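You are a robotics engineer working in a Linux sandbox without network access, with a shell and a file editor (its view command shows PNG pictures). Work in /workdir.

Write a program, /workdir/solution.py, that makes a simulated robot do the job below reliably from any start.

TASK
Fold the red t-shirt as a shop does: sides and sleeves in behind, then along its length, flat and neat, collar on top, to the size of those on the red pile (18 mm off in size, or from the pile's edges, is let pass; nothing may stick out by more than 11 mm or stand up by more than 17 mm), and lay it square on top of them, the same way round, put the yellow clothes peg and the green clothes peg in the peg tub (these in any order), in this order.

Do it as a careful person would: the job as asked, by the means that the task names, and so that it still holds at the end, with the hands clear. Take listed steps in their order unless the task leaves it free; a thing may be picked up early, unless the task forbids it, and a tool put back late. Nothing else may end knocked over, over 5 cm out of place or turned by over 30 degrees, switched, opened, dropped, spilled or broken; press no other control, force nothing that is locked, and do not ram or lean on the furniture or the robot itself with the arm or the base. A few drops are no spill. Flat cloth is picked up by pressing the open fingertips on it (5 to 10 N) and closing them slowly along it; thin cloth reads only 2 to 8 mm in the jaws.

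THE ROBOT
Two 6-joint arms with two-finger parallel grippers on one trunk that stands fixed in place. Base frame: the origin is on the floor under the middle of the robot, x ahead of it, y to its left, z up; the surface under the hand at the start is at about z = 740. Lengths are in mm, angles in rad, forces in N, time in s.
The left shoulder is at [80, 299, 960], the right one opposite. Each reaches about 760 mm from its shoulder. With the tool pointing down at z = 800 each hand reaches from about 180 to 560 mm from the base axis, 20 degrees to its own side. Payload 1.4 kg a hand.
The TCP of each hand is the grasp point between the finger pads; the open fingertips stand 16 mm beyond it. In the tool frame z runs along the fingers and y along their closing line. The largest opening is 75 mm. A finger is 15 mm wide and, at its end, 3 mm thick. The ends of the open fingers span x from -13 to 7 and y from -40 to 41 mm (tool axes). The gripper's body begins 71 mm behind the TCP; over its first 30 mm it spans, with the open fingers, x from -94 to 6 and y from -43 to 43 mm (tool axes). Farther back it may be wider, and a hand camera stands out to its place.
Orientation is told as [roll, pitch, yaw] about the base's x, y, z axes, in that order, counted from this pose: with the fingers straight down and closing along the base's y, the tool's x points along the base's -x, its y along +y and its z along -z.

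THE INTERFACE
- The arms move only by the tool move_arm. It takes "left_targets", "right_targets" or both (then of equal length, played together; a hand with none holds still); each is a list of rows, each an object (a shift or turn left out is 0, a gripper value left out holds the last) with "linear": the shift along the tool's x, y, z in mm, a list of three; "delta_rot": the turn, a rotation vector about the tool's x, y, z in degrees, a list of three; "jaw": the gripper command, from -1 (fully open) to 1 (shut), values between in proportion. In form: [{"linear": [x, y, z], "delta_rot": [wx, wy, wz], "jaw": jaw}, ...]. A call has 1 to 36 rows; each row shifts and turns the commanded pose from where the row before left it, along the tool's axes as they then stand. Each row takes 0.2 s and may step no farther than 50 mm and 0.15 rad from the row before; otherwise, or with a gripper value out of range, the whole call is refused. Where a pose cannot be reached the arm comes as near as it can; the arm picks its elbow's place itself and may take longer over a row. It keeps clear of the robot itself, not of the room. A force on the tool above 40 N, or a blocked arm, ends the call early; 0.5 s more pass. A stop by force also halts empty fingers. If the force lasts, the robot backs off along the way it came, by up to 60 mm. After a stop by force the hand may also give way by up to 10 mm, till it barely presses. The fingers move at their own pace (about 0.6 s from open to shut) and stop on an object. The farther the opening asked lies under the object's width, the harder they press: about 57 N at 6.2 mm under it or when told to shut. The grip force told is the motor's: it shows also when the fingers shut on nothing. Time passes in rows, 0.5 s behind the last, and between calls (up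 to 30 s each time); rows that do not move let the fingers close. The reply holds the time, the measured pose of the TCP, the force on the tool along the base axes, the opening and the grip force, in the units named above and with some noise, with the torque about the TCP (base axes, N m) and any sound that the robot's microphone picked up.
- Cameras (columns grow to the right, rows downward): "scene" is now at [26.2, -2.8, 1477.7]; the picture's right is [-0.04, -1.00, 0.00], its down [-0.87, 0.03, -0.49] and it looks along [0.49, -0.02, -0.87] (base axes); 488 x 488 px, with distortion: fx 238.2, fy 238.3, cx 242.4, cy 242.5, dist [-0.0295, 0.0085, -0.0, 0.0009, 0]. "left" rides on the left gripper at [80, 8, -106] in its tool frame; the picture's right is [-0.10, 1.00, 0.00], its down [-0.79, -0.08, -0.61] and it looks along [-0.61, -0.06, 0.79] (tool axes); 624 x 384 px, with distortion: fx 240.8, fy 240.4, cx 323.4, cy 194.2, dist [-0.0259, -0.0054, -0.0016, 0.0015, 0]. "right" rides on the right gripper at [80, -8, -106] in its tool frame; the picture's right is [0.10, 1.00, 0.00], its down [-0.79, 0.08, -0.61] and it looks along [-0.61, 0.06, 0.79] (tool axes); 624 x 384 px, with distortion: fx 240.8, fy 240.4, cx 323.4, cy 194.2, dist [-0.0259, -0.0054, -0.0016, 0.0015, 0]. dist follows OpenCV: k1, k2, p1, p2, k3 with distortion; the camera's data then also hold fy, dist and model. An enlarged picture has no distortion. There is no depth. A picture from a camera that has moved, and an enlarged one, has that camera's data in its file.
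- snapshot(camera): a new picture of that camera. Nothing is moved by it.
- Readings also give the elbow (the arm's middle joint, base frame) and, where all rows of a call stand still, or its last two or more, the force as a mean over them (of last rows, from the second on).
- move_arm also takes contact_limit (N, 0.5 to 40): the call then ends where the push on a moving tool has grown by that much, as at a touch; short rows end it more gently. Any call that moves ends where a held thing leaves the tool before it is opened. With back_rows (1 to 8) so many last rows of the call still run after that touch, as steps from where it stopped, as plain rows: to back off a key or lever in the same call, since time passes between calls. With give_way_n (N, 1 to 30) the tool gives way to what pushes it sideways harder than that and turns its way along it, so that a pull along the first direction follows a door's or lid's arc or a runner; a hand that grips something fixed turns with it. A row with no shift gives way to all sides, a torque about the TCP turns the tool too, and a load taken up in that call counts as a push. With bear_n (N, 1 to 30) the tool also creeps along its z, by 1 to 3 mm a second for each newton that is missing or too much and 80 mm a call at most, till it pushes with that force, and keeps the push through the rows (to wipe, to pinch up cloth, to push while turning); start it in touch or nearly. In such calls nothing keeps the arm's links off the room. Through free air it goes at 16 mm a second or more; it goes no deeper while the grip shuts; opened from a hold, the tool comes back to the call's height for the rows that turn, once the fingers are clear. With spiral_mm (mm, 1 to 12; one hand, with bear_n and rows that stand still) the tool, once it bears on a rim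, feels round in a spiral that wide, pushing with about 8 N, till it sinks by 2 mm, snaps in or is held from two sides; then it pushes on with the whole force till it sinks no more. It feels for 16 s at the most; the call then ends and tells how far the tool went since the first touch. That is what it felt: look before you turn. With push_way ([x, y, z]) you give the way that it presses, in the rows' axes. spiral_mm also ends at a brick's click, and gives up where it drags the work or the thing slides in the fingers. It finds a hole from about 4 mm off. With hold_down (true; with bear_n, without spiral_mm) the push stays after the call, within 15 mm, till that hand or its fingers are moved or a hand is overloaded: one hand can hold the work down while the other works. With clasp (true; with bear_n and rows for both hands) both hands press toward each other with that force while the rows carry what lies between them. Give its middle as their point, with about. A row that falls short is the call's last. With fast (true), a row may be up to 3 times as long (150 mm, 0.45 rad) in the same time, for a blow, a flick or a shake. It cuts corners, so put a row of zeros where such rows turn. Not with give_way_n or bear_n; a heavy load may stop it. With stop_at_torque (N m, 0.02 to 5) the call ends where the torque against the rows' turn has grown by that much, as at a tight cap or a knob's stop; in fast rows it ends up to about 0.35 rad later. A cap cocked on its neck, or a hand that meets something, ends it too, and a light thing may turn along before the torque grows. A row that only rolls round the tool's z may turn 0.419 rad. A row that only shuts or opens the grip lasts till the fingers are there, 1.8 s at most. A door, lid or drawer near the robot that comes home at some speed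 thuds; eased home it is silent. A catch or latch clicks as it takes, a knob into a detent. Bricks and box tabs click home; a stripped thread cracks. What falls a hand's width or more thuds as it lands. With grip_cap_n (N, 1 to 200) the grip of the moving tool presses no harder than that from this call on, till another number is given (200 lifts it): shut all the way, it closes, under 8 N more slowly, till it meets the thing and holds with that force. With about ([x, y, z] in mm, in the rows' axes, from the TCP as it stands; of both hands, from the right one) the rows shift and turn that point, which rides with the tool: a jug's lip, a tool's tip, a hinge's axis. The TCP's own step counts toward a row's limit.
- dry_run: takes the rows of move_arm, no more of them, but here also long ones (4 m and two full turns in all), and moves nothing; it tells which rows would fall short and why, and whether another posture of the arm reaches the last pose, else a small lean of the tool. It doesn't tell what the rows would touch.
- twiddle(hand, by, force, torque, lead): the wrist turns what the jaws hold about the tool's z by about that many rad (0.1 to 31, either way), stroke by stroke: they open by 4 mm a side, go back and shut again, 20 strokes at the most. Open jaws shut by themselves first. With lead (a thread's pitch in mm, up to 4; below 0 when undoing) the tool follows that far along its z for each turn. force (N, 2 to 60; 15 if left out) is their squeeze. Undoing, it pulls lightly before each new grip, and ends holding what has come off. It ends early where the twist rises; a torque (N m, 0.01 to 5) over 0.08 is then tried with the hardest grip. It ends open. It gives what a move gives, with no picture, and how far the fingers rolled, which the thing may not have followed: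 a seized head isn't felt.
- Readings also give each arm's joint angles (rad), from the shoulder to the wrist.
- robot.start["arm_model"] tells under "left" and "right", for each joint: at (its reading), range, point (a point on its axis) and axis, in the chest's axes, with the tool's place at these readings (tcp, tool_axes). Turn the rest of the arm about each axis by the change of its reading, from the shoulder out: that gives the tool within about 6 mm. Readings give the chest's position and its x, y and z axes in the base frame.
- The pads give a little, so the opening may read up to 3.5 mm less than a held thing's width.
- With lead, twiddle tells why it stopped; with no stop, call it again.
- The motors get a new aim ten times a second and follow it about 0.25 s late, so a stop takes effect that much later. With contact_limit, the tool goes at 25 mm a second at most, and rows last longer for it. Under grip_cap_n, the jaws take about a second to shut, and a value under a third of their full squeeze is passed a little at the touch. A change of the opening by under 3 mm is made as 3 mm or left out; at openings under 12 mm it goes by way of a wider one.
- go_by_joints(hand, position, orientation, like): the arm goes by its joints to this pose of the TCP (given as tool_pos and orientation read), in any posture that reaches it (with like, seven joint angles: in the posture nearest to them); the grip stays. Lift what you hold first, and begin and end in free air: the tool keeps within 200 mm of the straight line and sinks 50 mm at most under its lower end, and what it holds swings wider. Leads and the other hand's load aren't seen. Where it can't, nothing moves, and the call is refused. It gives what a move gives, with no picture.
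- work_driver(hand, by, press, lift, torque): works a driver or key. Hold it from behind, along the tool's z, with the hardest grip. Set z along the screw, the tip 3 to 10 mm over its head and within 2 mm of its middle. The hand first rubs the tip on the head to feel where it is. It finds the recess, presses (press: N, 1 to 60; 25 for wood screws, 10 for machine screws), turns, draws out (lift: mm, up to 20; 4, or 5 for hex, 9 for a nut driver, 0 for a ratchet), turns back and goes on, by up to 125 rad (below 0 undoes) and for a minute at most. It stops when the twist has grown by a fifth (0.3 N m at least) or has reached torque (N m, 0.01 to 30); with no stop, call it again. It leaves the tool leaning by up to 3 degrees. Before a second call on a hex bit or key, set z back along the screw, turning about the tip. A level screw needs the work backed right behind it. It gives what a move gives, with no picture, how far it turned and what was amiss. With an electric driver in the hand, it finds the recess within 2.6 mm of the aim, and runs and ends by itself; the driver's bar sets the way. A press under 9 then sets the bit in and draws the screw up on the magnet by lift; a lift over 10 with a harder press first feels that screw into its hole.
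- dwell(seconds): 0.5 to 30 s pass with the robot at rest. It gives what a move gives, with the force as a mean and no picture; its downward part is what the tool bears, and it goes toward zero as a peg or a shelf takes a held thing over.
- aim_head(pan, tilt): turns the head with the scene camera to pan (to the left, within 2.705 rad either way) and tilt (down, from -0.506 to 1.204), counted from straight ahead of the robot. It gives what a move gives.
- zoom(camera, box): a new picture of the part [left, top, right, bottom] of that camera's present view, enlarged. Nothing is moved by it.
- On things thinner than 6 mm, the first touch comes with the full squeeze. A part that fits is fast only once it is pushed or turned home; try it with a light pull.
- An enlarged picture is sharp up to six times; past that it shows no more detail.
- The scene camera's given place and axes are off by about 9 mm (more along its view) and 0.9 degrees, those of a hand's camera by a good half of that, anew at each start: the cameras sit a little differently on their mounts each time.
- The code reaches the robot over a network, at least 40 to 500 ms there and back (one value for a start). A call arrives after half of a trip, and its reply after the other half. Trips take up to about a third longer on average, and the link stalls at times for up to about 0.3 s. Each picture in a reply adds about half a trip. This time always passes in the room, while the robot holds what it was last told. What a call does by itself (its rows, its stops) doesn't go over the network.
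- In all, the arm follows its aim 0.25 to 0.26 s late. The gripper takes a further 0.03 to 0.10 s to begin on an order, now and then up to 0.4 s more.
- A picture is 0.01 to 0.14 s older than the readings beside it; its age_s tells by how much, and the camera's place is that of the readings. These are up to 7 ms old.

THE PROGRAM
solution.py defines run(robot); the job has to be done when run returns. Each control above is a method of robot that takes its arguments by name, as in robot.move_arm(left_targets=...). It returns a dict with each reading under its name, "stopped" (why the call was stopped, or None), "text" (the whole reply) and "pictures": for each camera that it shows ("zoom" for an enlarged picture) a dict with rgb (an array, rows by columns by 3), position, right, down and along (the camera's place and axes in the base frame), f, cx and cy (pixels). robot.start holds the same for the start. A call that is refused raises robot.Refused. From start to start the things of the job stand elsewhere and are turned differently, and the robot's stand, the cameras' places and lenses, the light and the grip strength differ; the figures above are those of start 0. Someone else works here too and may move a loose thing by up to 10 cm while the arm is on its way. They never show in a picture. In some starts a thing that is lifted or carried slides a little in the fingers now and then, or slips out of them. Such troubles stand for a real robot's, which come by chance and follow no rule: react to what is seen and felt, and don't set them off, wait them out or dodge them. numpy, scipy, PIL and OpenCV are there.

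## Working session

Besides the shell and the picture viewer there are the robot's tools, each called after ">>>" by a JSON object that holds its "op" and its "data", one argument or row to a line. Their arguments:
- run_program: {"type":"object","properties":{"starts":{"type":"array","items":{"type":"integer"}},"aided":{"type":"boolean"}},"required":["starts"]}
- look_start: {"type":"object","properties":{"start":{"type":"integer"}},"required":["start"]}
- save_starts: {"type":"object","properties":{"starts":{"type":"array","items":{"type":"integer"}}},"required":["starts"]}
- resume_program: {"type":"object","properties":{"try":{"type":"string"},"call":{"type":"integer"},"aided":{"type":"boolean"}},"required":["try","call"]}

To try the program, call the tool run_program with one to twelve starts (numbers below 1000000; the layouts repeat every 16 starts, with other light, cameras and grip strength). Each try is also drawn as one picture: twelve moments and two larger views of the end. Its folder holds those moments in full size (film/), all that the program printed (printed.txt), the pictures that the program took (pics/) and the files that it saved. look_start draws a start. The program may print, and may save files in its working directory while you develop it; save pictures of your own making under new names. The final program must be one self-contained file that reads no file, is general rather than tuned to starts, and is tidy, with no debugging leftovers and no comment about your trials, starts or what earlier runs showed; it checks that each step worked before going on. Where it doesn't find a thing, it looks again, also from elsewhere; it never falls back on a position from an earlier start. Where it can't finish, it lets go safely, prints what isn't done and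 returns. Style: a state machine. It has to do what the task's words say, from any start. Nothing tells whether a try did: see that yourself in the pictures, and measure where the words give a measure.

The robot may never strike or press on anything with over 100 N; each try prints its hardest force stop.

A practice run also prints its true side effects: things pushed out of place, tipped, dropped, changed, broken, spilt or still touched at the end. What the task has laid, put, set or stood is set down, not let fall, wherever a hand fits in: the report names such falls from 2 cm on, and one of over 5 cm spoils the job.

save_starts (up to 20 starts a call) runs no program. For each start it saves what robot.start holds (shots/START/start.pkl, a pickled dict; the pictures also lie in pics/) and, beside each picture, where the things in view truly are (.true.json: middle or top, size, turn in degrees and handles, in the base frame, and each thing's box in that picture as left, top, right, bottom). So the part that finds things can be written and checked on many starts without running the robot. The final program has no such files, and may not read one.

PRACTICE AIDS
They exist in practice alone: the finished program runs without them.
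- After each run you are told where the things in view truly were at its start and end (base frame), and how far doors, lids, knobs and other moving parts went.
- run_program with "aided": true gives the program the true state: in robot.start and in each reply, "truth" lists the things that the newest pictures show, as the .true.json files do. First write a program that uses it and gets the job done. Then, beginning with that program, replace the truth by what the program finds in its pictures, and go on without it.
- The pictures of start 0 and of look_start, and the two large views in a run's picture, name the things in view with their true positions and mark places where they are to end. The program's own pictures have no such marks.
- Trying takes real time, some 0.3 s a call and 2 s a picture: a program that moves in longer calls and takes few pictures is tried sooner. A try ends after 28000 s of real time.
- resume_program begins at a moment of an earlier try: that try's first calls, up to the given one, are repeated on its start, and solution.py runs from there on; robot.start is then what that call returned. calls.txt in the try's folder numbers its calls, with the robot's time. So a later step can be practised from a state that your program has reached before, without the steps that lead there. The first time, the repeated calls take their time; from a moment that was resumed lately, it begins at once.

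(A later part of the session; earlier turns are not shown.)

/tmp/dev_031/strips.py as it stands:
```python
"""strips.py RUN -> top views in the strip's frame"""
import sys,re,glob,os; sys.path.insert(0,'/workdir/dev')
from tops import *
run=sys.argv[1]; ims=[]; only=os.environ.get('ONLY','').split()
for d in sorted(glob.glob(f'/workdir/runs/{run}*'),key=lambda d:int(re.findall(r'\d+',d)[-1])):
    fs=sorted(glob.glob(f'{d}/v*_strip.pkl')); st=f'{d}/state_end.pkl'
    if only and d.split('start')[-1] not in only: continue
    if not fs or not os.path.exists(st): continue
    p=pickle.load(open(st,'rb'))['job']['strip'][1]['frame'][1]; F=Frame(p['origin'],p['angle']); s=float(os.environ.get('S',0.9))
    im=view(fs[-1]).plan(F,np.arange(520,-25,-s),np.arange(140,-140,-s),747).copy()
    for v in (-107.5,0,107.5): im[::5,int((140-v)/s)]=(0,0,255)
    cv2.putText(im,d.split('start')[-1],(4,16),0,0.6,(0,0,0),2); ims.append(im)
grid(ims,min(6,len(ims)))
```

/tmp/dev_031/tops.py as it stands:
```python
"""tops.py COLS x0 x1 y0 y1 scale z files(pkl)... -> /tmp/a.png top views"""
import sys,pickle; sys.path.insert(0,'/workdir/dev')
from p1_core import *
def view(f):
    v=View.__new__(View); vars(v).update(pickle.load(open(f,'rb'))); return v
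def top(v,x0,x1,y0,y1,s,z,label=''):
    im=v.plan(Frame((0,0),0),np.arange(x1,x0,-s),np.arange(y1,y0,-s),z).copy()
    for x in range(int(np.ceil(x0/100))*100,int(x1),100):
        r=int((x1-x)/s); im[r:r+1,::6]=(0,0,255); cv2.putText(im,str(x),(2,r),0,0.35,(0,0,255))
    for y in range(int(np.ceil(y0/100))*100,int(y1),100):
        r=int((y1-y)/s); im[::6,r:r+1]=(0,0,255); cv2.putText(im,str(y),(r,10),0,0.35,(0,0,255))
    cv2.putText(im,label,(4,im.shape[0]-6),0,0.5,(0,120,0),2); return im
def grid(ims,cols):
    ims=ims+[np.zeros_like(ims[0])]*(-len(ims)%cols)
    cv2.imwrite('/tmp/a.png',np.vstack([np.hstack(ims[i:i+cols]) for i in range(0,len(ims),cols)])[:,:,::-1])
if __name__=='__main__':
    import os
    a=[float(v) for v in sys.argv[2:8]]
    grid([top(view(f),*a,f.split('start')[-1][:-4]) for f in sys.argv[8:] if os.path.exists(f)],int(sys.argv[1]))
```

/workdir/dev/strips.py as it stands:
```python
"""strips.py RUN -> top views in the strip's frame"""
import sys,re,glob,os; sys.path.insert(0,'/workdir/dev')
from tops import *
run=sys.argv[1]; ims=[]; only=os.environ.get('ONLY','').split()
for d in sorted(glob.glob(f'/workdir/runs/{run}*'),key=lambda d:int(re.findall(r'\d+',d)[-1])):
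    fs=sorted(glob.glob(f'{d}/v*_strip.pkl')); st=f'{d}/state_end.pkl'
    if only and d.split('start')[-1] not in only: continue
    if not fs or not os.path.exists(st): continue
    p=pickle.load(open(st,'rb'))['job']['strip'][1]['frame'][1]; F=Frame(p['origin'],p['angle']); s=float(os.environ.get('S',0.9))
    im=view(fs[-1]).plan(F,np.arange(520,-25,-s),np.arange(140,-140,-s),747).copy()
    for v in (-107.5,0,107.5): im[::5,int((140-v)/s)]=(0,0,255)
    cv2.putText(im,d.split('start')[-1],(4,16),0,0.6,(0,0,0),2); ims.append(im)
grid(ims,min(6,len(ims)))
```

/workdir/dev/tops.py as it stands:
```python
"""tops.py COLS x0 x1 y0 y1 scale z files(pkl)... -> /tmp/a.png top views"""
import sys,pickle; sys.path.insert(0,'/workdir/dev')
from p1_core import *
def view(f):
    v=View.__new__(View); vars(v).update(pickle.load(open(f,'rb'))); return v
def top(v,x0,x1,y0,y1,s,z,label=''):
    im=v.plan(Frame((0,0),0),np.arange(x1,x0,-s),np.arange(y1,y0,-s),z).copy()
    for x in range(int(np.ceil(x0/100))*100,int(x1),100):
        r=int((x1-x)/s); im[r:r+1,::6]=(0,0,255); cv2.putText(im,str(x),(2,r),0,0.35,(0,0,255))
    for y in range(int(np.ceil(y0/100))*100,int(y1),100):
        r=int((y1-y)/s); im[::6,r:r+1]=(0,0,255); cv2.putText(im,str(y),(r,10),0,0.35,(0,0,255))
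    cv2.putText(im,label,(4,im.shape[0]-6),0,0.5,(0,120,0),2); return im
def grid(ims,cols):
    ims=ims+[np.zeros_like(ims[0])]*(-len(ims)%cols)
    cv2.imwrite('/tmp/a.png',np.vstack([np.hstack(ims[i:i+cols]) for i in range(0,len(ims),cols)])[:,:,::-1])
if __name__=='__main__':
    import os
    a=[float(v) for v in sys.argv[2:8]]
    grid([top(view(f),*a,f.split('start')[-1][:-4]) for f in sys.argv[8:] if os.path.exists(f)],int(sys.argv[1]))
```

```bash
cd /workdir; python3 dev/strips.py 036; cp /tmp/a.png /tmp/strips.png; python3 dev/onpile.py 036; cp /tmp/a.png /tmp/onpile.png; cat dev/onpile.py; for s in 85 92 93 99 98 91; do echo "== $s"; sed -n '/===== return_pile/,/===== put_pegs/p' runs/036_start$s/log.txt | grep -vE "^  #|^  File|^    |Traceback|^$" | cut -c1-200 | head -40; done
```

```text
"""onpile.py RUN [GLOB] [z] -> top views in the pile's frame (as the program saw it)"""
import sys,re,glob,os; sys.path.insert(0,'/workdir/dev')
from tops import *
run=sys.argv[1]; name=sys.argv[2] if len(sys.argv)>2 else 'v*_load'; z=float(sys.argv[3]) if len(sys.argv)>3 else 793; ims=[]
only=os.environ.get('ONLY','').split()
for d in sorted(glob.glob(f'/workdir/runs/{run}*'),key=lambda d:int(re.findall(r'\d+',d)[-1])):
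    fs=sorted(glob.glob(f'{d}/{name}.pkl')); st=f'{d}/state_check_shirt.pkl'
    if only and d.split('start')[-1] not in only: continue
    if not fs or not os.path.exists(st): continue
    p=pickle.load(open(st,'rb'))['job']['pile'][1]; F=Frame(p['origin'],p['angle']); s=float(os.environ.get('S',0.75))
    im=view(fs[0]).plan(F,np.arange(170,-170,-s),np.arange(160,-160,-s),z).copy()
    for g,c in ((0,(0,0,255)),(18,(0,160,0))):
        cv2.rectangle(im,(int((160-107.5-g)/s),int((170-122-g)/s)),(int((160+107.5+g)/s),int((170+122+g)/s)),c,1)
    cv2.putText(im,d.split('start')[-1],(4,16),0,0.6,(0,0,0),2); ims.append(im)
grid(ims,min(int(os.environ.get('C',4)),len(ims)))
== 85
===== return_pile 228 333.6 wall 12016
home off [-229.8  261. ] 22.590668258319322
shove 0.4 [ 348.7 -361.5] quarter -1 ahead 301 301 slant 0.55 offset -37
right at [ 300.7 -221.1  750.3] err [-6.2  0.3 -1.8] w 74.5 tool z [ -0.4 -38.6 -92.3]
shoved [ 5.3 -4.9  1.7] [ 0.1  0.3 -0.7] [-0.9 -1.9 -0. ]
load share 0.32
seen v16_pile scene None  [([313.0, -592.0], -132.0), ([309.0, -594.0], -133.0)]
load share 0.32
seen v17_pile hand None  [([313.0, -592.0], -132.0), ([309.0, -594.0], -133.0)]
load share 0.3
seen v18_pile scene None  [([313.0, -592.0], -132.0), ([309.0, -594.0], -133.0)]
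load share 0.33
seen v19_pile hand None  [([313.0, -592.0], -132.0), ([309.0, -594.0], -133.0)]
load share 0.33
seen v20_pile scene None  [([313.0, -592.0], -132.0), ([309.0, -594.0], -133.0)]
load share 0.32
seen v21_pile hand None  [([313.0, -592.0], -132.0), ([309.0, -594.0], -133.0)]
TROUBLE return_pile the pile is not to be seen
<run_path>.Trouble: the pile is not to be seen
===== return_pile 259 377.7 wall 12143
home off [-8.5 -1.7] 0.0
TOP end 818.0
REL end centre [-5, -8, 795] corners [[108, 93, 799], [-102, 88, 807], [-113, -95, 793], [110, -110, 794]] own [[115, 38, 796], [102, -41, 792], [58, -8, 796], [31, -53, 808]]
===== put_pegs 262 380.7 wall 12147
== 92
===== return_pile 216 268.7 wall 11936
home off [-298.3  226.8] 12.914670416803196
shove barred
TROUBLE return_pile the pile is not back in its place
<run_path>.Trouble: the pile is not back in its place
===== return_pile 225 275.3 wall 11944
home off [-298.3  226.8] 12.914670416803196
shove barred
TROUBLE return_pile the pile is not back in its place
<run_path>.Trouble: the pile is not back in its place
===== put_pegs 234 281.7 wall 11953
== 93
===== return_pile 209 249.4 wall 11892
home off [-85.2 275.1] 12.240254105851953
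shove 0.4 [ 351.9 -318.5] quarter -1 ahead 283 283 slant 0.2 offset -8
right at [ 332.8 -177.6  750.3] err [-4.5 -0.1 -1.8] w 74.7 tool z [  0.9 -39.2 -92. ]
shoved [ 2.9 -5.2  3.5] [-1.1  0.8  0.6] [-0.7 -0.9 -0.6]
load share 0.97
seen v13_pile scene [ 340.1 -597.9] -18.2 ERR [  3.1 -10.1] -3.1 [([347.0, -584.0], -105.0), ([344.0, -594.0], -106.0)]
home off [-49.8  -2.3] -8.527547365623613
shove -0.7 [ 340.1 -597.9] quarter 0 ahead 50 50 slant 0.12 offset -43
right at [ 176.7 -584.9  751.6] err [-1.7  5.  -0.5] w 74.7 tool z [ 62.  -19.5 -76. ]
TROUBLE return_pile stopped in row 6 (right hand): the force on the tool passed its limit at 40 N (the readings are from after the stop); the commanded pose is now the measured one
^^^^^^^^^^^^^^^^^^^^^^^^^^^^^^^^^^^^^^^^^^^^
<run_path>.Trouble: stopped in row 6 (right hand): the force on the tool passed its limit at 40 N (the readings are from after the stop); the commanded pose is now the measured one
===== return_pile 235 287.0 wall 12031
home off [-49.8  -2.3] -8.527547365623613
shove -0.7 [ 340.1 -597.9] quarter 0 ahead 50 50 slant 0.12 offset -43
right at [ 174.6 -586.   747.4] err [-3.8  3.9 -4.7] w 74.4 tool z [ 62.5 -20.1 -75.5]
TROUBLE return_pile stopped in row 7 (right hand): the force on the tool passed its limit at 44 N (the readings are from after the stop); the commanded pose is now the measured one
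^^^^^^^^^^^^^^^^^^^^^^^^^^^^^^^^^^^^^^^^^^^^
<run_path>.Trouble: stopped in row 7 (right hand): the force on the tool passed its limit at 44 N (the readings are from after the stop); the commanded pose is now the measured one
===== put_pegs 250 303.0 wall 12051
== 99
===== return_pile 209 295.0 wall 11926
home off [-51.2 325.5] 2.2546568417218893
shove 0.4 [ 353.  -323.9] quarter -1 ahead 326 326 slant 0.14 offset -13
right at [ 327.3 -183.2  749.4] err [-3.5  0.3 -2.6] w 75.0 tool z [  1.6 -39.1 -92. ]
shoved [ 4.5 -6.5  3.6] [ 0.2  0.4 -0.9] [-1.1 -1.2 -0.9]
load share 0.95
seen v13_pile scene [ 367.7 -643.3] -5.6 ERR [-0.2 -2.8] -2.8 [([358.0, -641.0], -93.0), ([355.0, -650.0], -95.0)]
home off [-45.1   5.8] -7.177819001165216
shove -0.7 [ 367.7 -643.3] quarter 0 ahead 45 45 slant -0.07 offset -20
right at [ 208.8 -642.7  750.5] err [-1.6  5.3 -1.6] w 75.0 tool z [ 64.9  -5.2 -75.9]
shoved [-65.1  18.1   2.4] [-18.2   8.3  19.7] [ 7.4 11.8 -8.8]
load share 0.96
seen v14_pile scene [ 367.5 -643.5] -5.7 ERR [-0.4 -3. ] -2.9 [([358.0, -641.0], -93.0), ([355.0, -650.0], -95.0)]
home off [-45.3   5.7] -7.233512280211398
shove -0.7 [ 367.5 -643.5] quarter 0 ahead 46 46 slant -0.06 offset -21
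right at [ 206.4 -642.5  750.7] err [-3.9  6.1 -1.4] w 75.0 tool z [ 64.6  -5.3 -76.1]
shoved [-63.6  15.8   3.7] [-17.8   7.1  19.3] [ 7.2 11.5 -8.6]
load share 0.96
seen v15_pile scene [ 367.4 -643.6] -5.7 ERR [-0.5 -3.1] -3.0 [([358.0, -641.0], -93.0), ([355.0, -650.0], -95.0)]
home off [-45.5   5.5] -7.296469294879057
shove -0.7 [ 367.4 -643.6] quarter 0 ahead 46 46 slant -0.06 offset -21
right at [ 207.2 -644.7  750.9] err [-2.8  4.3 -1.2] w 75.0 tool z [ 64.9  -5.7 -75.8]
shoved [-62.5  15.7   4.1] [-18.1   8.   19.1] [ 7.1 11.4 -8.8]
load share 0.96
seen v16_pile scene [ 367.4 -643.6] -5.7 ERR [-0.5 -3.2] -2.9 [([358.0, -641.0], -93.0), ([355.0, -650.0], -95.0)]
home off [-45.5   5.5] -7.2909604862998485
shove -0.7 [ 367.4 -643.6] quarter 0 ahead 46 46 slant -0.06 offset -21
right at [ 207.2 -645.   751.1] err [-2.8  4.2 -1. ] w 75.0 tool z [ 64.8  -6.  -76. ]
shoved [-63.5  16.6   3.5] [-17.2   6.9  19.3] [ 7.2 11.7 -8.7]
load share 0.96
seen v17_pile scene [ 367.3 -643.7] -5.7 ERR [-0.6 -3.2] -2.9 [([358.0, -641.0], -93.0), ([355.0, -650.0], -95.0)]
TROUBLE return_pile the pile is not back in its place
<run_path>.Trouble: the pile is not back in its place
===== return_pile 273 392.8 wall 12207
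home off [-45.5   5.4] -7.2910202721610995
shove -0.7 [ 367.3 -643.7] quarter 0 ahead 46 46 slant -0.06 offset -21
right at [ 206.5 -643.2  750.9] err [-3.4  6.1 -1.2] w 75.0 tool z [ 64.5  -5.4 -76.2]
shoved [-63.5  15.7   3.5] [-17.9   8.7  18.5] [ 7.1 11.7 -8.9]
load share 0.96
seen v18_pile scene [ 367.3 -643.6] -5.7 ERR [-0.6 -3.2] -2.9 [([358.0, -641.0], -93.0), ([355.0, -650.0], -95.0)]
== 98
===== return_pile 209 273.2 wall 11977
home off [-104.7  374.5] 6.0319598313119505
shove 0.4 [ 350.7 -316.8] quarter -1 ahead 379 365 slant 0.22 offset -19
right at [ 315.8 -176.8  750.7] err [-3.8  0.6 -1.4] w 75.0 tool z [  2.2 -38.7 -92.2]
shoved [ 2.1 -4.   3.4] [-2.1  0.4 -0.1] [-0.8 -1.3 -0.5]
load share 0.91
seen v13_pile scene [ 365.5 -674.2] -14.1 ERR [-1.4 -9.6] -2.8 [([376.0, -655.0], -100.0), ([371.0, -670.0], -101.0)]
home off [-82.   17.5] -12.833235659269302
shove -0.7 [ 365.5 -674.2] quarter 0 ahead 83 83 slant -0.1 offset -16
right at [ 204.7 -642.9  752.3] err [-5.4  8.7  0.2] w 74.7 tool z [ 63.  -14.5 -76.3]
TROUBLE return_pile stopped in row 4 (right hand): the force on the tool passed its limit at 40 N (the readings are from after the stop); the commanded pose is now the measured one
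^^^^^^^^^^^^^^^^^^^^^^^^^^^^^^^^^^^^^^^^^^^^
<run_path>.Trouble: stopped in row 4 (right hand): the force on the tool passed its limit at 40 N (the readings are from after the stop); the commanded pose is now the measured one
===== return_pile 235 314.0 wall 12084
home off [-82.   17.5] -12.833235659269302
shove -0.7 [ 365.5 -674.2] quarter 0 ahead 83 83 slant -0.1 offset -16
right at [ 203.  -640.9  752.9] err [-7.1 10.8  0.9] w 74.7 tool z [ 63.  -13.8 -76.4]
TROUBLE return_pile stopped in row 8 (right hand): the force on the tool passed its limit at 40 N (the readings are from after the stop); the commanded pose is now the measured one
^^^^^^^^^^^^^^^^^^^^^^^^^^^^^^^^^^^^^^^^^^^^
<run_path>.Trouble: stopped in row 8 (right hand): the force on the tool passed its limit at 40 N (the readings are from after the stop); the commanded pose is now the measured one
===== put_pegs 250 332.3 wall 12180
== 91
===== return_pile 209 290.3 wall 11865
home off [-92.9 353.2] -4.242932698517879
shove 0.4 [ 349.9 -315.8] quarter -1 ahead 349 291 slant 0.3 offset -36
right at [ 303.  -175.8  750.2] err [-2.8  0.7 -1.8] w 75.0 tool z [  1.7 -39.3 -92. ]
shoved [ 5.6 -2.5  3.4] [ 2.1  0.6 -0.7] [-0.8 -1.6 -0.5]
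load share 1.0
seen v13_pile scene [ 381.  -604.4] -3.2 ERR [ 0.2 -7.2] -1.6 [([377.0, -599.0], -92.0), ([373.0, -608.0], -93.0)]
home off [-99.3  62.9] -10.564640324894913
TROUBLE return_pile stopped in row 7 (right hand): the force on the tool passed its limit at 40 N (the readings are from after the stop); the commanded pose is now the measured one
^^^^^^^^^^^^^^^^^^^^^^^^
<run_path>.Trouble: stopped in row 7 (right hand): the force on the tool passed its limit at 40 N (the readings are from after the stop); the commanded pose is now the measured one
===== return_pile 233 331.7 wall 11981
home off [-99.3  62.9] -10.564640324894913
shove -0.7 [ 381.  -604.4] quarter 0 ahead 105 105 slant -0.51 offset 34
right at [ 225.5 -557.4  755.8] err [-1.5  4.   3.7] w 74.5 tool z [ 59.6   7.7 -80. ]
TROUBLE return_pile stopped in row 7 (right hand): the force on the tool passed its limit at 43 N (the readings are from after the stop); the commanded pose is now the measured one
^^^^^^^^^^^^^^^^^^^^^^^^^^^^^^^^^^^^^^^^^^^^
<run_path>.Trouble: stopped in row 7 (right hand): the force on the tool passed its limit at 43 N (the readings are from after the stop); the commanded pose is now the measured one
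===== put_pegs 248 350.9 wall 12001
```

```bash
cd /workdir; sed -n '/===== return_pile/,/===== put_pegs/p' runs/036_start91/log.txt | cut -c1-260 | head -60; ls runs/036_start99 runs/036_start99/film; grep -n "off_plate" -A22 dev/f1_core.py | head -90
```

```text
===== return_pile 209 290.3 wall 11865
home off [-92.9 353.2] -4.242932698517879
  #211 t=296.6 move_arm 26  r:w75.0 F[0.2, 0.1, -0.3]  
  #213 t=299.3 move_arm 8  r:w75.0 F[-0.4, -1.4, -0.4]  
shove 0.4 [ 349.9 -315.8] quarter -1 ahead 349 291 slant 0.3 offset -36
right at [ 303.  -175.8  750.2] err [-2.8  0.7 -1.8] w 75.0 tool z [  1.7 -39.3 -92. ]
  #215 t=305.4 move_arm 25  r:w75.0 F[2.1, 0.6, -0.7]  
shoved [ 5.6 -2.5  3.4] [ 2.1  0.6 -0.7] [-0.8 -1.6 -0.5]
  #217 t=308.1 move_arm 8  r:w75.0 F[-0.1, 0.0, 0.0]  
  #219 t=314.4 move_arm 26  l:w29.7 F[-0.3, 0.8, -1.0] r:w75.0 F[-0.1, 0.2, 0.5]  
  #220 t=314.4 zoom  {'camera': 'scene', 'box': [276, 170, 392, 286]}   
load share 1.0
seen v13_pile scene [ 381.  -604.4] -3.2 ERR [ 0.2 -7.2] -1.6 [([377.0, -599.0], -92.0), ([373.0, -608.0], -93.0)]
home off [-99.3  62.9] -10.564640324894913
  #222 t=318.3 move_arm 12  r:w75.0 F[0.6, 0.1, 0.6]  
  #224 t=320.8 move_arm 8  r:w74.8 F[-1.2, 0.7, 3.8] stopped in row 7 (right hand): the force on the tool passed its limit at 40 N (the readings are from after the stop); the commanded pose is now the measured one stops so far: 1, the hardest at 40 N | stopped
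TROUBLE return_pile stopped in row 7 (right hand): the force on the tool passed its limit at 40 N (the readings are from after the stop); the commanded pose is now the measured one
^^^^^^^^^^^^^^^^^^^^^^^^
  File "solution.py", line 391, in follow
    return self.run(tracks, widths, **options)
           ~~~~~~~~^^^^^^^^^^^^^^^^^^^^^^^^^^^
  File "solution.py", line 383, in run
    reply = self.send(commands, {s: list(w) + [w[-1]] * 2 for s, w in (widths or {}).items()}, **options)
  File "solution.py", line 372, in send
    raise Trouble(reply["stopped"] or "a hand could not go all the way")
<run_path>.Trouble: stopped in row 7 (right hand): the force on the tool passed its limit at 40 N (the readings are from after the stop); the commanded pose is now the measured one

  #225 t=320.8 snapshot  {'camera': 'scene'}   
  #226 t=322.6 dwell  {'seconds': 0.6} l:w29.7 F[0.0, 0.2, 0.9] r:w75.0 F[-0.8, 1.2, 2.9]  stops so far: 1, the hardest at 40 N
  #227 t=323.8 move_arm 1 {'grip_cap_n': 200} l:w44.8 F[0.3, 0.7, 0.7] r:w44.8 F[-0.8, -0.1, 0.4]  stops so far: 1, the hardest at 40 N
  #229 t=326.5 move_arm 8  l:w44.8 F[0.3, 0.6, 0.6] r:w44.8 F[0.1, -1.0, 1.7]  stops so far: 1, the hardest at 40 N
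  #231 t=328.2 move_arm 3  l:w44.8 F[0.3, 0.3, 0.1]  stops so far: 1, the hardest at 40 N
  #233 t=331.7 move_arm 12  r:w44.8 F[-0.6, -0.9, -0.8]  stops so far: 1, the hardest at 40 N
===== return_pile 233 331.7 wall 11981
home off [-99.3  62.9] -10.564640324894913
  #235 t=335.2 move_arm 12  r:w75.0 F[0.6, -0.3, -0.9]  stops so far: 1, the hardest at 40 N
  #237 t=337.9 move_arm 8  r:w74.5 F[-1.6, 2.5, 7.0]  stops so far: 1, the hardest at 40 N
shove -0.7 [ 381.  -604.4] quarter 0 ahead 105 105 slant -0.51 offset 34
right at [ 225.5 -557.4  755.8] err [-1.5  4.   3.7] w 74.5 tool z [ 59.6   7.7 -80. ]
  #239 t=340.3 move_arm 13  r:w74.8 F[-1.8, 0.5, 5.9] stopped in row 7 (right hand): the force on the tool passed its limit at 43 N (the readings are from after the stop); the commanded pose is now the measured one stops so far: 2, the hardest at 43 N | stoppe
TROUBLE return_pile stopped in row 7 (right hand): the force on the tool passed its limit at 43 N (the readings are from after the stop); the commanded pose is now the measured one
^^^^^^^^^^^^^^^^^^^^^^^^^^^^^^^^^^^^^^^^^^^^
              + [q + arm.give(q, push) for q in angles]})
              ^^^^^^^^^^^^^^^^^^^^^^^^^^^^^^^^^^^^^^^^^^^
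  File "solution.py", line 383, in run
    reply = self.send(commands, {s: list(w) + [w[-1]] * 2 for s, w in (widths or {}).items()}, **options)
  File "solution.py", line 372, in send
    raise Trouble(reply["stopped"] or "a hand could not go all the way")
<run_path>.Trouble: stopped in row 7 (right hand): the force on the tool passed its limit at 43 N (the readings are from after the stop); the commanded pose is now the measured one

  #240 t=340.3 snapshot  {'camera': 'scene'}   
  #241 t=342.1 dwell  {'seconds': 0.6} l:w44.8 F[0.1, 0.4, 0.4] r:w74.8 F[-1.5, -1.1, 5.8]  stops so far: 2, the hardest at 43 N
  #242 t=343.3 move_arm 1 {'grip_cap_n': 200} l:w44.8 F[-0.5, -0.4, -0.1] r:w44.8 F[0.5, 0.4, 1.0]  stops so far: 2, the hardest at 43 N
  #244 t=346.0 move_arm 8  l:w44.8 F[0.1, 0.1, 0.5] r:w44.8 F[0.1, -0.4, 0.5]  stops so far: 2, the hardest at 43 N
  #246 t=347.7 move_arm 3  l:w44.8 F[0.4, 1.0, -0.8]  stops so far: 2, the hardest at 43 N
  #248 t=350.9 move_arm 11  r:w44.8 F[1.6, 0.1, 0.0]  stops so far: 2, the hardest at 43 N
===== put_pegs 248 350.9 wall 12001
runs/036_start99:
c2.jpg
c2.pkl
c3.jpg
c3.pkl
calls.txt
film
film.png
front.jpg
front.pkl
log.txt
pics
printed.txt
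side1.jpg
side1.pkl
solution.py
state_calibrate.pkl
state_check_shirt.pkl
state_clear_lane.pkl
state_end.pkl
state_fetch_pile.pkl
state_fold_sides.pkl
state_lay_on_pile.pkl
state_put_pegs.pkl
state_return_pile.pkl
state_survey.pkl
state_take_middle.pkl
state_take_shirt.pkl
trouble_return_pile.jpg
trouble_return_pile.pkl
turn0A.jpg
turn0A.pkl
turn1B.jpg
turn1B.pkl
turn2C.jpg
turn2C.pkl
turn3B.jpg
turn3B.pkl
up0A.jpg
up0A.pkl
up1B.jpg
up1B.pkl
up2C.jpg
up2C.pkl
up3B.jpg
up3B.pkl
v01_spread_shirt.jpg
v01_spread_shirt.pkl
v02_pile.jpg
v02_pile.pkl
v03_tub.jpg
v03_tub.pkl
v04_green_peg.jpg
v04_green_peg.pkl
v05_yellow_peg.jpg
v05_yellow_peg.pkl
v06_green_peg.jpg
v06_green_peg.pkl
v07_green_peg.jpg
v07_green_peg.pkl
v08_strip.jpg
v08_strip.pkl
v09_pile.jpg
v09_pile.pkl
v10_pile.jpg
v10_pile.pkl
v11_shirts_print.jpg
v11_shirts_print.pkl
v12_load.jpg
v12_load.pkl
v13_pile.jpg
v13_pile.pkl
v14_pile.jpg
v14_pile.pkl
v15_pile.jpg
v15_pile.pkl
v16_pile.jpg
v16_pile.pkl
v17_pile.jpg
v17_pile.pkl
v18_pile.jpg
v18_pile.pkl
v19_pile.jpg
v19_pile.pkl
v20_pile.jpg
v20_pile.pkl
v21_pile.jpg
v21_pile.pkl
v22_pile.jpg
v22_pile.pkl
v23_tub.jpg
v23_tub.pkl
v24_green_peg.jpg
v24_green_peg.pkl
v25_yellow_peg.jpg
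v25_yellow_peg.pkl
v26_green_peg.jpg
v26_green_peg.pkl
v27_tub.jpg
v27_tub.pkl
v28_green_peg.jpg
v28_green_peg.pkl
v29_yellow_peg.jpg
v29_yellow_peg.pkl
v30_tub.jpg
v30_tub.pkl
v31_yellow_peg.jpg
v31_yellow_peg.pkl

runs/036_start99/film:
00_0s.png
01_24s.png
02_55s.png
03_79s.png
04_103s.png
05_135s.png
06_175s.png
07_227s.png
08_290s.png
09_368s.png
10_453s.png
11_539s.png
166:def off_plate(points):
167-    return np.maximum((points - PLATE).max(axis=-1), -points[..., 1] - PLATE[1])
168-
169-
170-class Arm:
171-    """One arm: its joints as read and as commanded, and how its true pose differs from the readings."""
172-
173-    def __init__(self, side, start):
174-        model = start["arm_model"][side]
175-        chest = np.array(start["chest position"])
176-        self.side = side
177-        self.zero = np.array(model["at"])[JOINTS]
178-        self.points = np.array(model["point"])[JOINTS] + chest
179-        self.axes = np.array([unit(model["axis"][j]) for j in JOINTS])
180-        self.skews = [(skew(a), skew(a) @ skew(a)) for a in self.axes]
181-        self.limits = np.array(model["range"])[JOINTS] + [0.07, -0.07]
182-        self.limits[2, 0] = FOREARM_BENT + 0.3
183-        self.tcp = np.array(model["tcp"]) + chest
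184-        self.tool = Rotation.from_matrix(np.array(model["tool_axes"]).T).as_matrix()
185-        self.base = self.points[0, :2]
186-        self.offset, self.flex = np.zeros(6), FLEX.copy()
187-        picture = start["pictures"][side]
188-        self.eye = self.tool.T @ (picture["position"] - self.tcp)
--
253:        return bool((off_plate(tcp + HAND_PARTS[:, :3] @ tool.T) > HAND_PARTS[:, 3]).all())
254-
255-    def bulk(self, q):
256-        """Balls (centre and radius) that fill the arm and its hand."""
257-        tcp, tool, points, _ = self.chain(q)
258-        links = np.vstack([np.linspace(points[j], points[j + 1], count) for j, count in ((1, 9), (2, 9), (3, 3))])
259-        return np.vstack([np.c_[links, np.full(len(links), 46)], np.c_[tcp + HAND_BULK[:, :3] @ tool.T, HAND_BULK[:, 3]]])
260-
261-    def pose(self, q=None):
262-        """True pose of the point between the fingertips, at the present joint readings unless others are given."""
263-        q = self.joints if q is None else q
264-        tcp, tool = self.chain(q + self.bend(q))[:2]
265-        return tcp + tool @ TIP, tool
266-
267-    def goal(self):
268-        return self.pose(self.aim)
269-
270-    def outward(self, point):
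271-        return bearing(point[:2] - self.base)
272-
273-    def range_to(self, point):
274-        return float(np.linalg.norm(point[:2] - self.base))
275-
--
288:            gaps = off_plate(tcp + ((parts - tip) @ true_tool + TIP) @ tool.T)
289-            good = ((readings > self.limits[:, 0]) & (readings < self.limits[:, 1])).all(axis=1)
290-            good &= (angles[:, 2] > self.limits[2, 0]) & (gaps > HAND_PARTS[:, 3] + 3).all(axis=1)
291-            if not good.any():
292-                return None
293-            chosen = readings[np.argmax(good)]
294-        return chosen
295-
296-    def solve(self, pose, yield_by=0.0):
297-        """Joint readings that bring the fingertips to a pose, or None.
298-
299-        The hand turns away from the attitude as far as it must, by yield_by at most; it rather tips outward or inward.
300-        """
301-        point, tool = pose
302-        q = self.first_of(point, tool[None])
303-        if q is not None or not yield_by:
304-            return q
305-        tips = np.outer(np.arange(0.015, yield_by, 0.015), [1, -1]).ravel()
306-        others = TURNS[np.linalg.norm(TURNS, axis=1) < yield_by]
307-        turns = np.vstack([tips[:, None] * at(heading(self.outward(point) - np.pi / 2), 0), others])
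308-        order = np.argsort(np.r_[np.abs(tips), 1.4 * np.linalg.norm(others, axis=1) + 0.05])
309-        return self.first_of(point, Rotation.from_rotvec(turns[order]).as_matrix() @ tool)
310-
```

View /workdir/runs/036_start99/film.png

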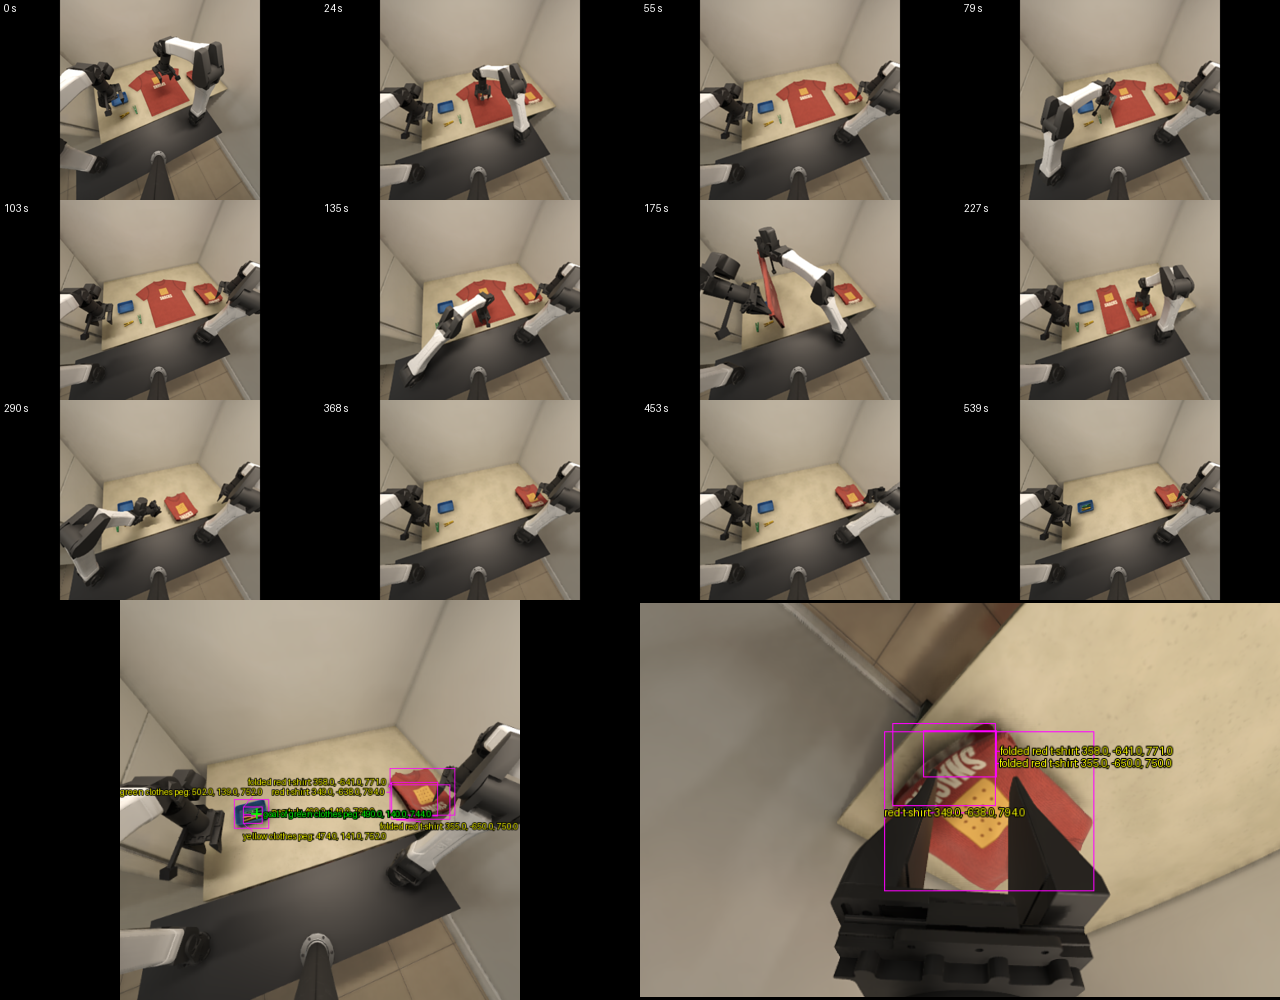

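View /tmp/onpile.png

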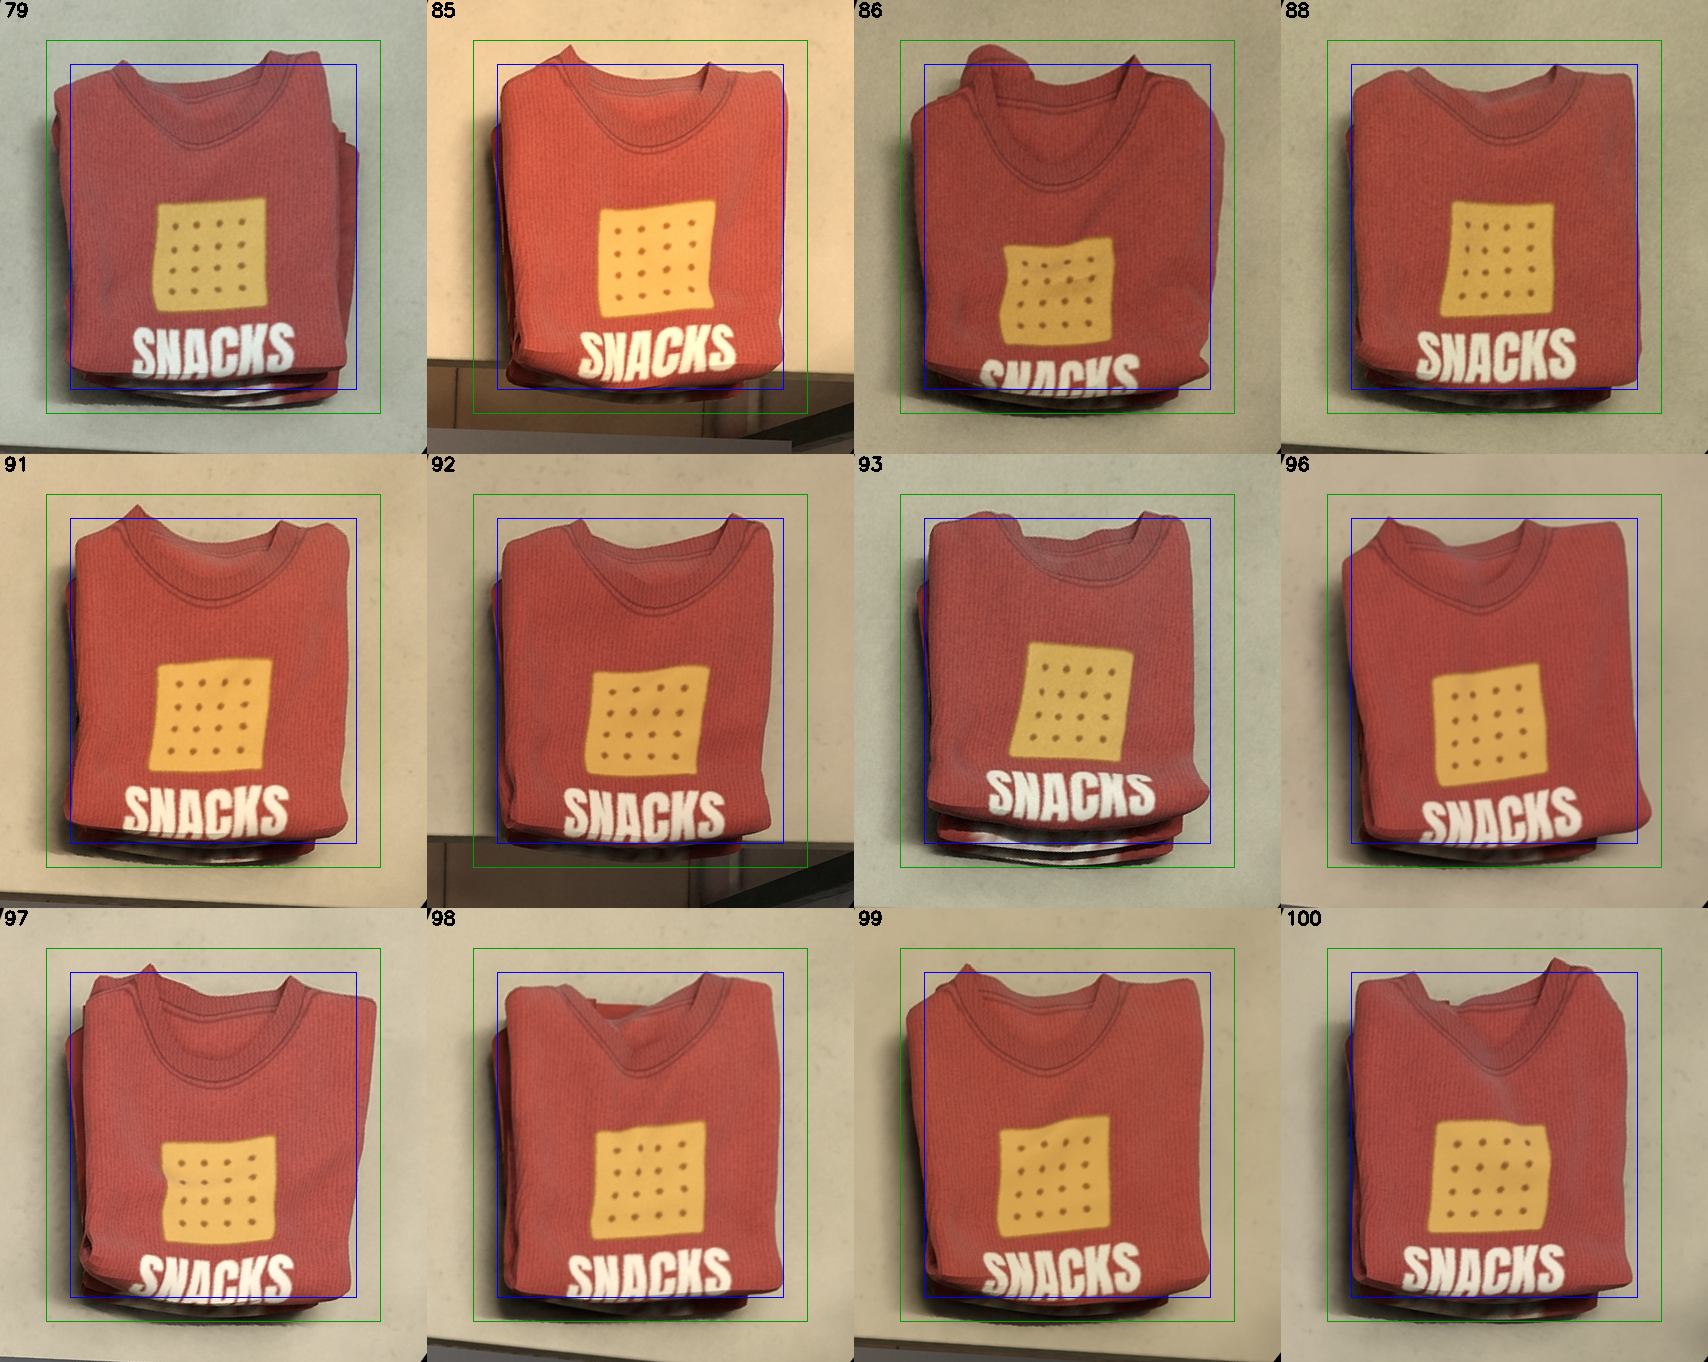

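```bash
cd /workdir; python3 - <<'E'
import cv2, numpy as np
ims=[]
for f in ['runs/036_start99/film/09_368s.png','runs/036_start91/trouble_return_pile.jpg','runs/036_start93/trouble_return_pile.jpg','runs/036_start98/trouble_return_pile.jpg']:
    im=cv2.imread(f); print(im.shape); h,w=im.shape[:2]
    im=im[int(h*.3):int(h*.9),int(w*.4):]
    ims.append(cv2.resize(im,(700,700),interpolation=cv2.INTER_CUBIC))
cv2.imwrite('/tmp/a.png',np.vstack([np.hstack(ims[:2]),np.hstack(ims[2:])]))
E
sed -n 1,165p dev/f1_core.py
```

```text
(400, 640, 3)
(488, 488, 3)
(488, 488, 3)
(488, 488, 3)
"""Folds the red t-shirt, lays it on the pile, then puts the two clothes pegs in the tub."""
from itertools import chain, islice, product, takewhile

import cv2
import numpy as np
from scipy.optimize import least_squares
from scipy.spatial import cKDTree
from scipy.spatial.transform import Rotation

# Lengths are in mm, angles in rad, forces in N.
TABLE = 740.0
CLOTH = TABLE + 2.5
SIDES, SIGNS = ("left", "right"), (1, -1)
UP = np.array([0.0, 0.0, 1.0])


class Trouble(Exception):
    """A step did not work."""


class Barred(Trouble):
    """A move was not begun, since an arm could not have made it."""


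# ---------------------------------------------------------------- geometry

def unit(v):
    v = np.asarray(v, float)
    return v / np.linalg.norm(v)


def heading(angle):
    return np.array([np.cos(angle), np.sin(angle)])


def bearing(v):
    return float(np.arctan2(v[1], v[0]))


def wrap(angle):
    return (angle + np.pi) % (2 * np.pi) - np.pi


def at(xy, z):
    return np.array([xy[0], xy[1], z], float)


def skew(a):
    return np.array([[0, -a[2], a[1]], [a[2], 0, -a[0]], [-a[1], a[0], 0]], float)


def turn(vector):
    return cv2.Rodrigues(np.asarray(vector, float))[0]


def turn_vector(matrix):
    return Rotation.from_matrix(matrix).as_rotvec()


def dot(a, b):
    return (a * b).sum(axis=-1)


def cross(a, b):
    return a[..., [1, 2, 0]] * b[..., [2, 0, 1]] - a[..., [2, 0, 1]] * b[..., [1, 2, 0]]


def attitude(yaw, pitch=0.0, lean=0.0):
    """Tool axes: the hand camera faces `yaw`; the fingers are tipped that way by `pitch`, and to its left by `lean`."""
    return turn([0, 0, yaw]) @ turn([lean, 0, 0]) @ turn([0, -pitch, 0]) @ np.diag([-1.0, 1.0, -1.0])


def spun(tool, angle):
    return turn(angle * UP) @ tool


def tipped(tool, way):
    """The tool with its fingers tipped toward a level direction, by that vector's length."""
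    return turn([way[1], -way[0], 0]) @ tool


def facing(tool):
    """The yaw and the pitch of an attitude."""
    return bearing(tool[:, 1]) - np.pi / 2, float(np.arctan2(-tool[2, 0], -tool[2, 2]))


def swing(a, b, t):
    """The attitude at fraction t of the way from attitude a to attitude b."""
    return a @ turn(t * turn_vector(a.T @ b))


def blend(a, b, t):
    """The pose at fraction t of the way from pose a to pose b."""
    return a[0] + t * (b[0] - a[0]), swing(a[1], b[1], t)


def stride(a, b):
    return np.linalg.norm(b[0] - a[0]), np.linalg.norm(turn_vector(a[1].T @ b[1]))


class Frame:
    """A place and a direction on the table; u runs along the direction and v to its left."""

    def __init__(self, origin, angle):
        self.origin, self.angle = np.array(origin[:2], float), float(angle)
        self.axes = np.array([heading(angle), heading(angle + np.pi / 2)])

    def world(self, uv):
        return np.asarray(uv, float) @ self.axes + self.origin

    def local(self, xy):
        return (np.asarray(xy, float)[..., :2] - self.origin) @ self.axes.T

    def place(self, frame):
        """Where a frame lies that is given in this one's terms."""
        return Frame(self.world(frame.origin), self.angle + frame.angle)

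    def relate(self, frame):
        """A frame in this one's terms."""
        return Frame(self.local(frame.origin), wrap(frame.angle - self.angle))


def distance(a, b):
    return float(np.linalg.norm(a.origin - b.origin))


def rectangle(length, width):
    return np.array([[1, 1], [1, -1], [-1, -1], [-1, 1]]) * [length / 2, width / 2]


def room(frame, size, points):
    """How far the nearest of some points lies outside a rectangle centred on a frame."""
    gaps = np.abs(frame.local(np.atleast_2d(points))) - np.divide(size, 2)
    return float((np.linalg.norm(np.maximum(gaps, 0), axis=1) + np.minimum(gaps.max(axis=1), 0)).min())


def fractions(count):
    return np.arange(1, count + 1) / count


def resample(knots, step):
    """Rows at even steps along a line of knots; the first three columns count as the place."""
    knots = np.array(knots, float)
    lengths = np.r_[0, np.cumsum(np.linalg.norm(np.diff(knots[:, :3], axis=0), axis=1) + 1e-6)]
    marks = lengths[-1] * fractions(int(lengths[-1] / step) + 1)
    return np.stack([np.interp(marks, lengths, column) for column in knots.T], axis=1)


# ---------------------------------------------------------------- arms

JOINTS = [0, 1, 3, 4, 5, 6]
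FRICTION = np.radians([0.4, 0.3, 0.92, 0.95, 0.78, 0.74])
SHOULDER_FRICTION = np.radians([0, 0.12, 0, 0, 0, 0])
STIFFNESS = np.array([80.0, 80.0, 80.0, 10.0, 10.0, 10.0])
FLEX = np.array([0.06, 0.15, 0.55])
TIP = np.array([0.0, 0.0, 16.0])
OPEN = 75.0
PLATE = np.array([169.0, 495.0, 841.0])   # the front, half width and top of the robot's base plate
HAND_PARTS = np.array([[80, 0, -106, 23], [6, 62, -75, 8], [6, -62, -75, 8], [-94, 62, -75, 8], [-94, -62, -75, 8]])
HAND_BULK = np.array([[-44, 0, -150, 43], [-44, 0, -120, 24], [0, 0, -110, 14], [40, 0, -108, 14], [80, 0, -106, 16],
                      [-16, 0, -45, 15], [-5, 0, 0, 15]] + [[x, y, -85, 15] for x in (-75, -44, -13) for y in (-42, 0, 42)])
TURNS = np.array(list(product(np.arange(-8, 9) * 0.07, repeat=3)))
SHOULDER_OUT, UPPER_ARM, FOREARM, FOREARM_BENT, WRIST, HAND, HAND_BENT = 20.0, 264.0, 252.3, 0.2404, 74.0, 182.4, 44.0
```

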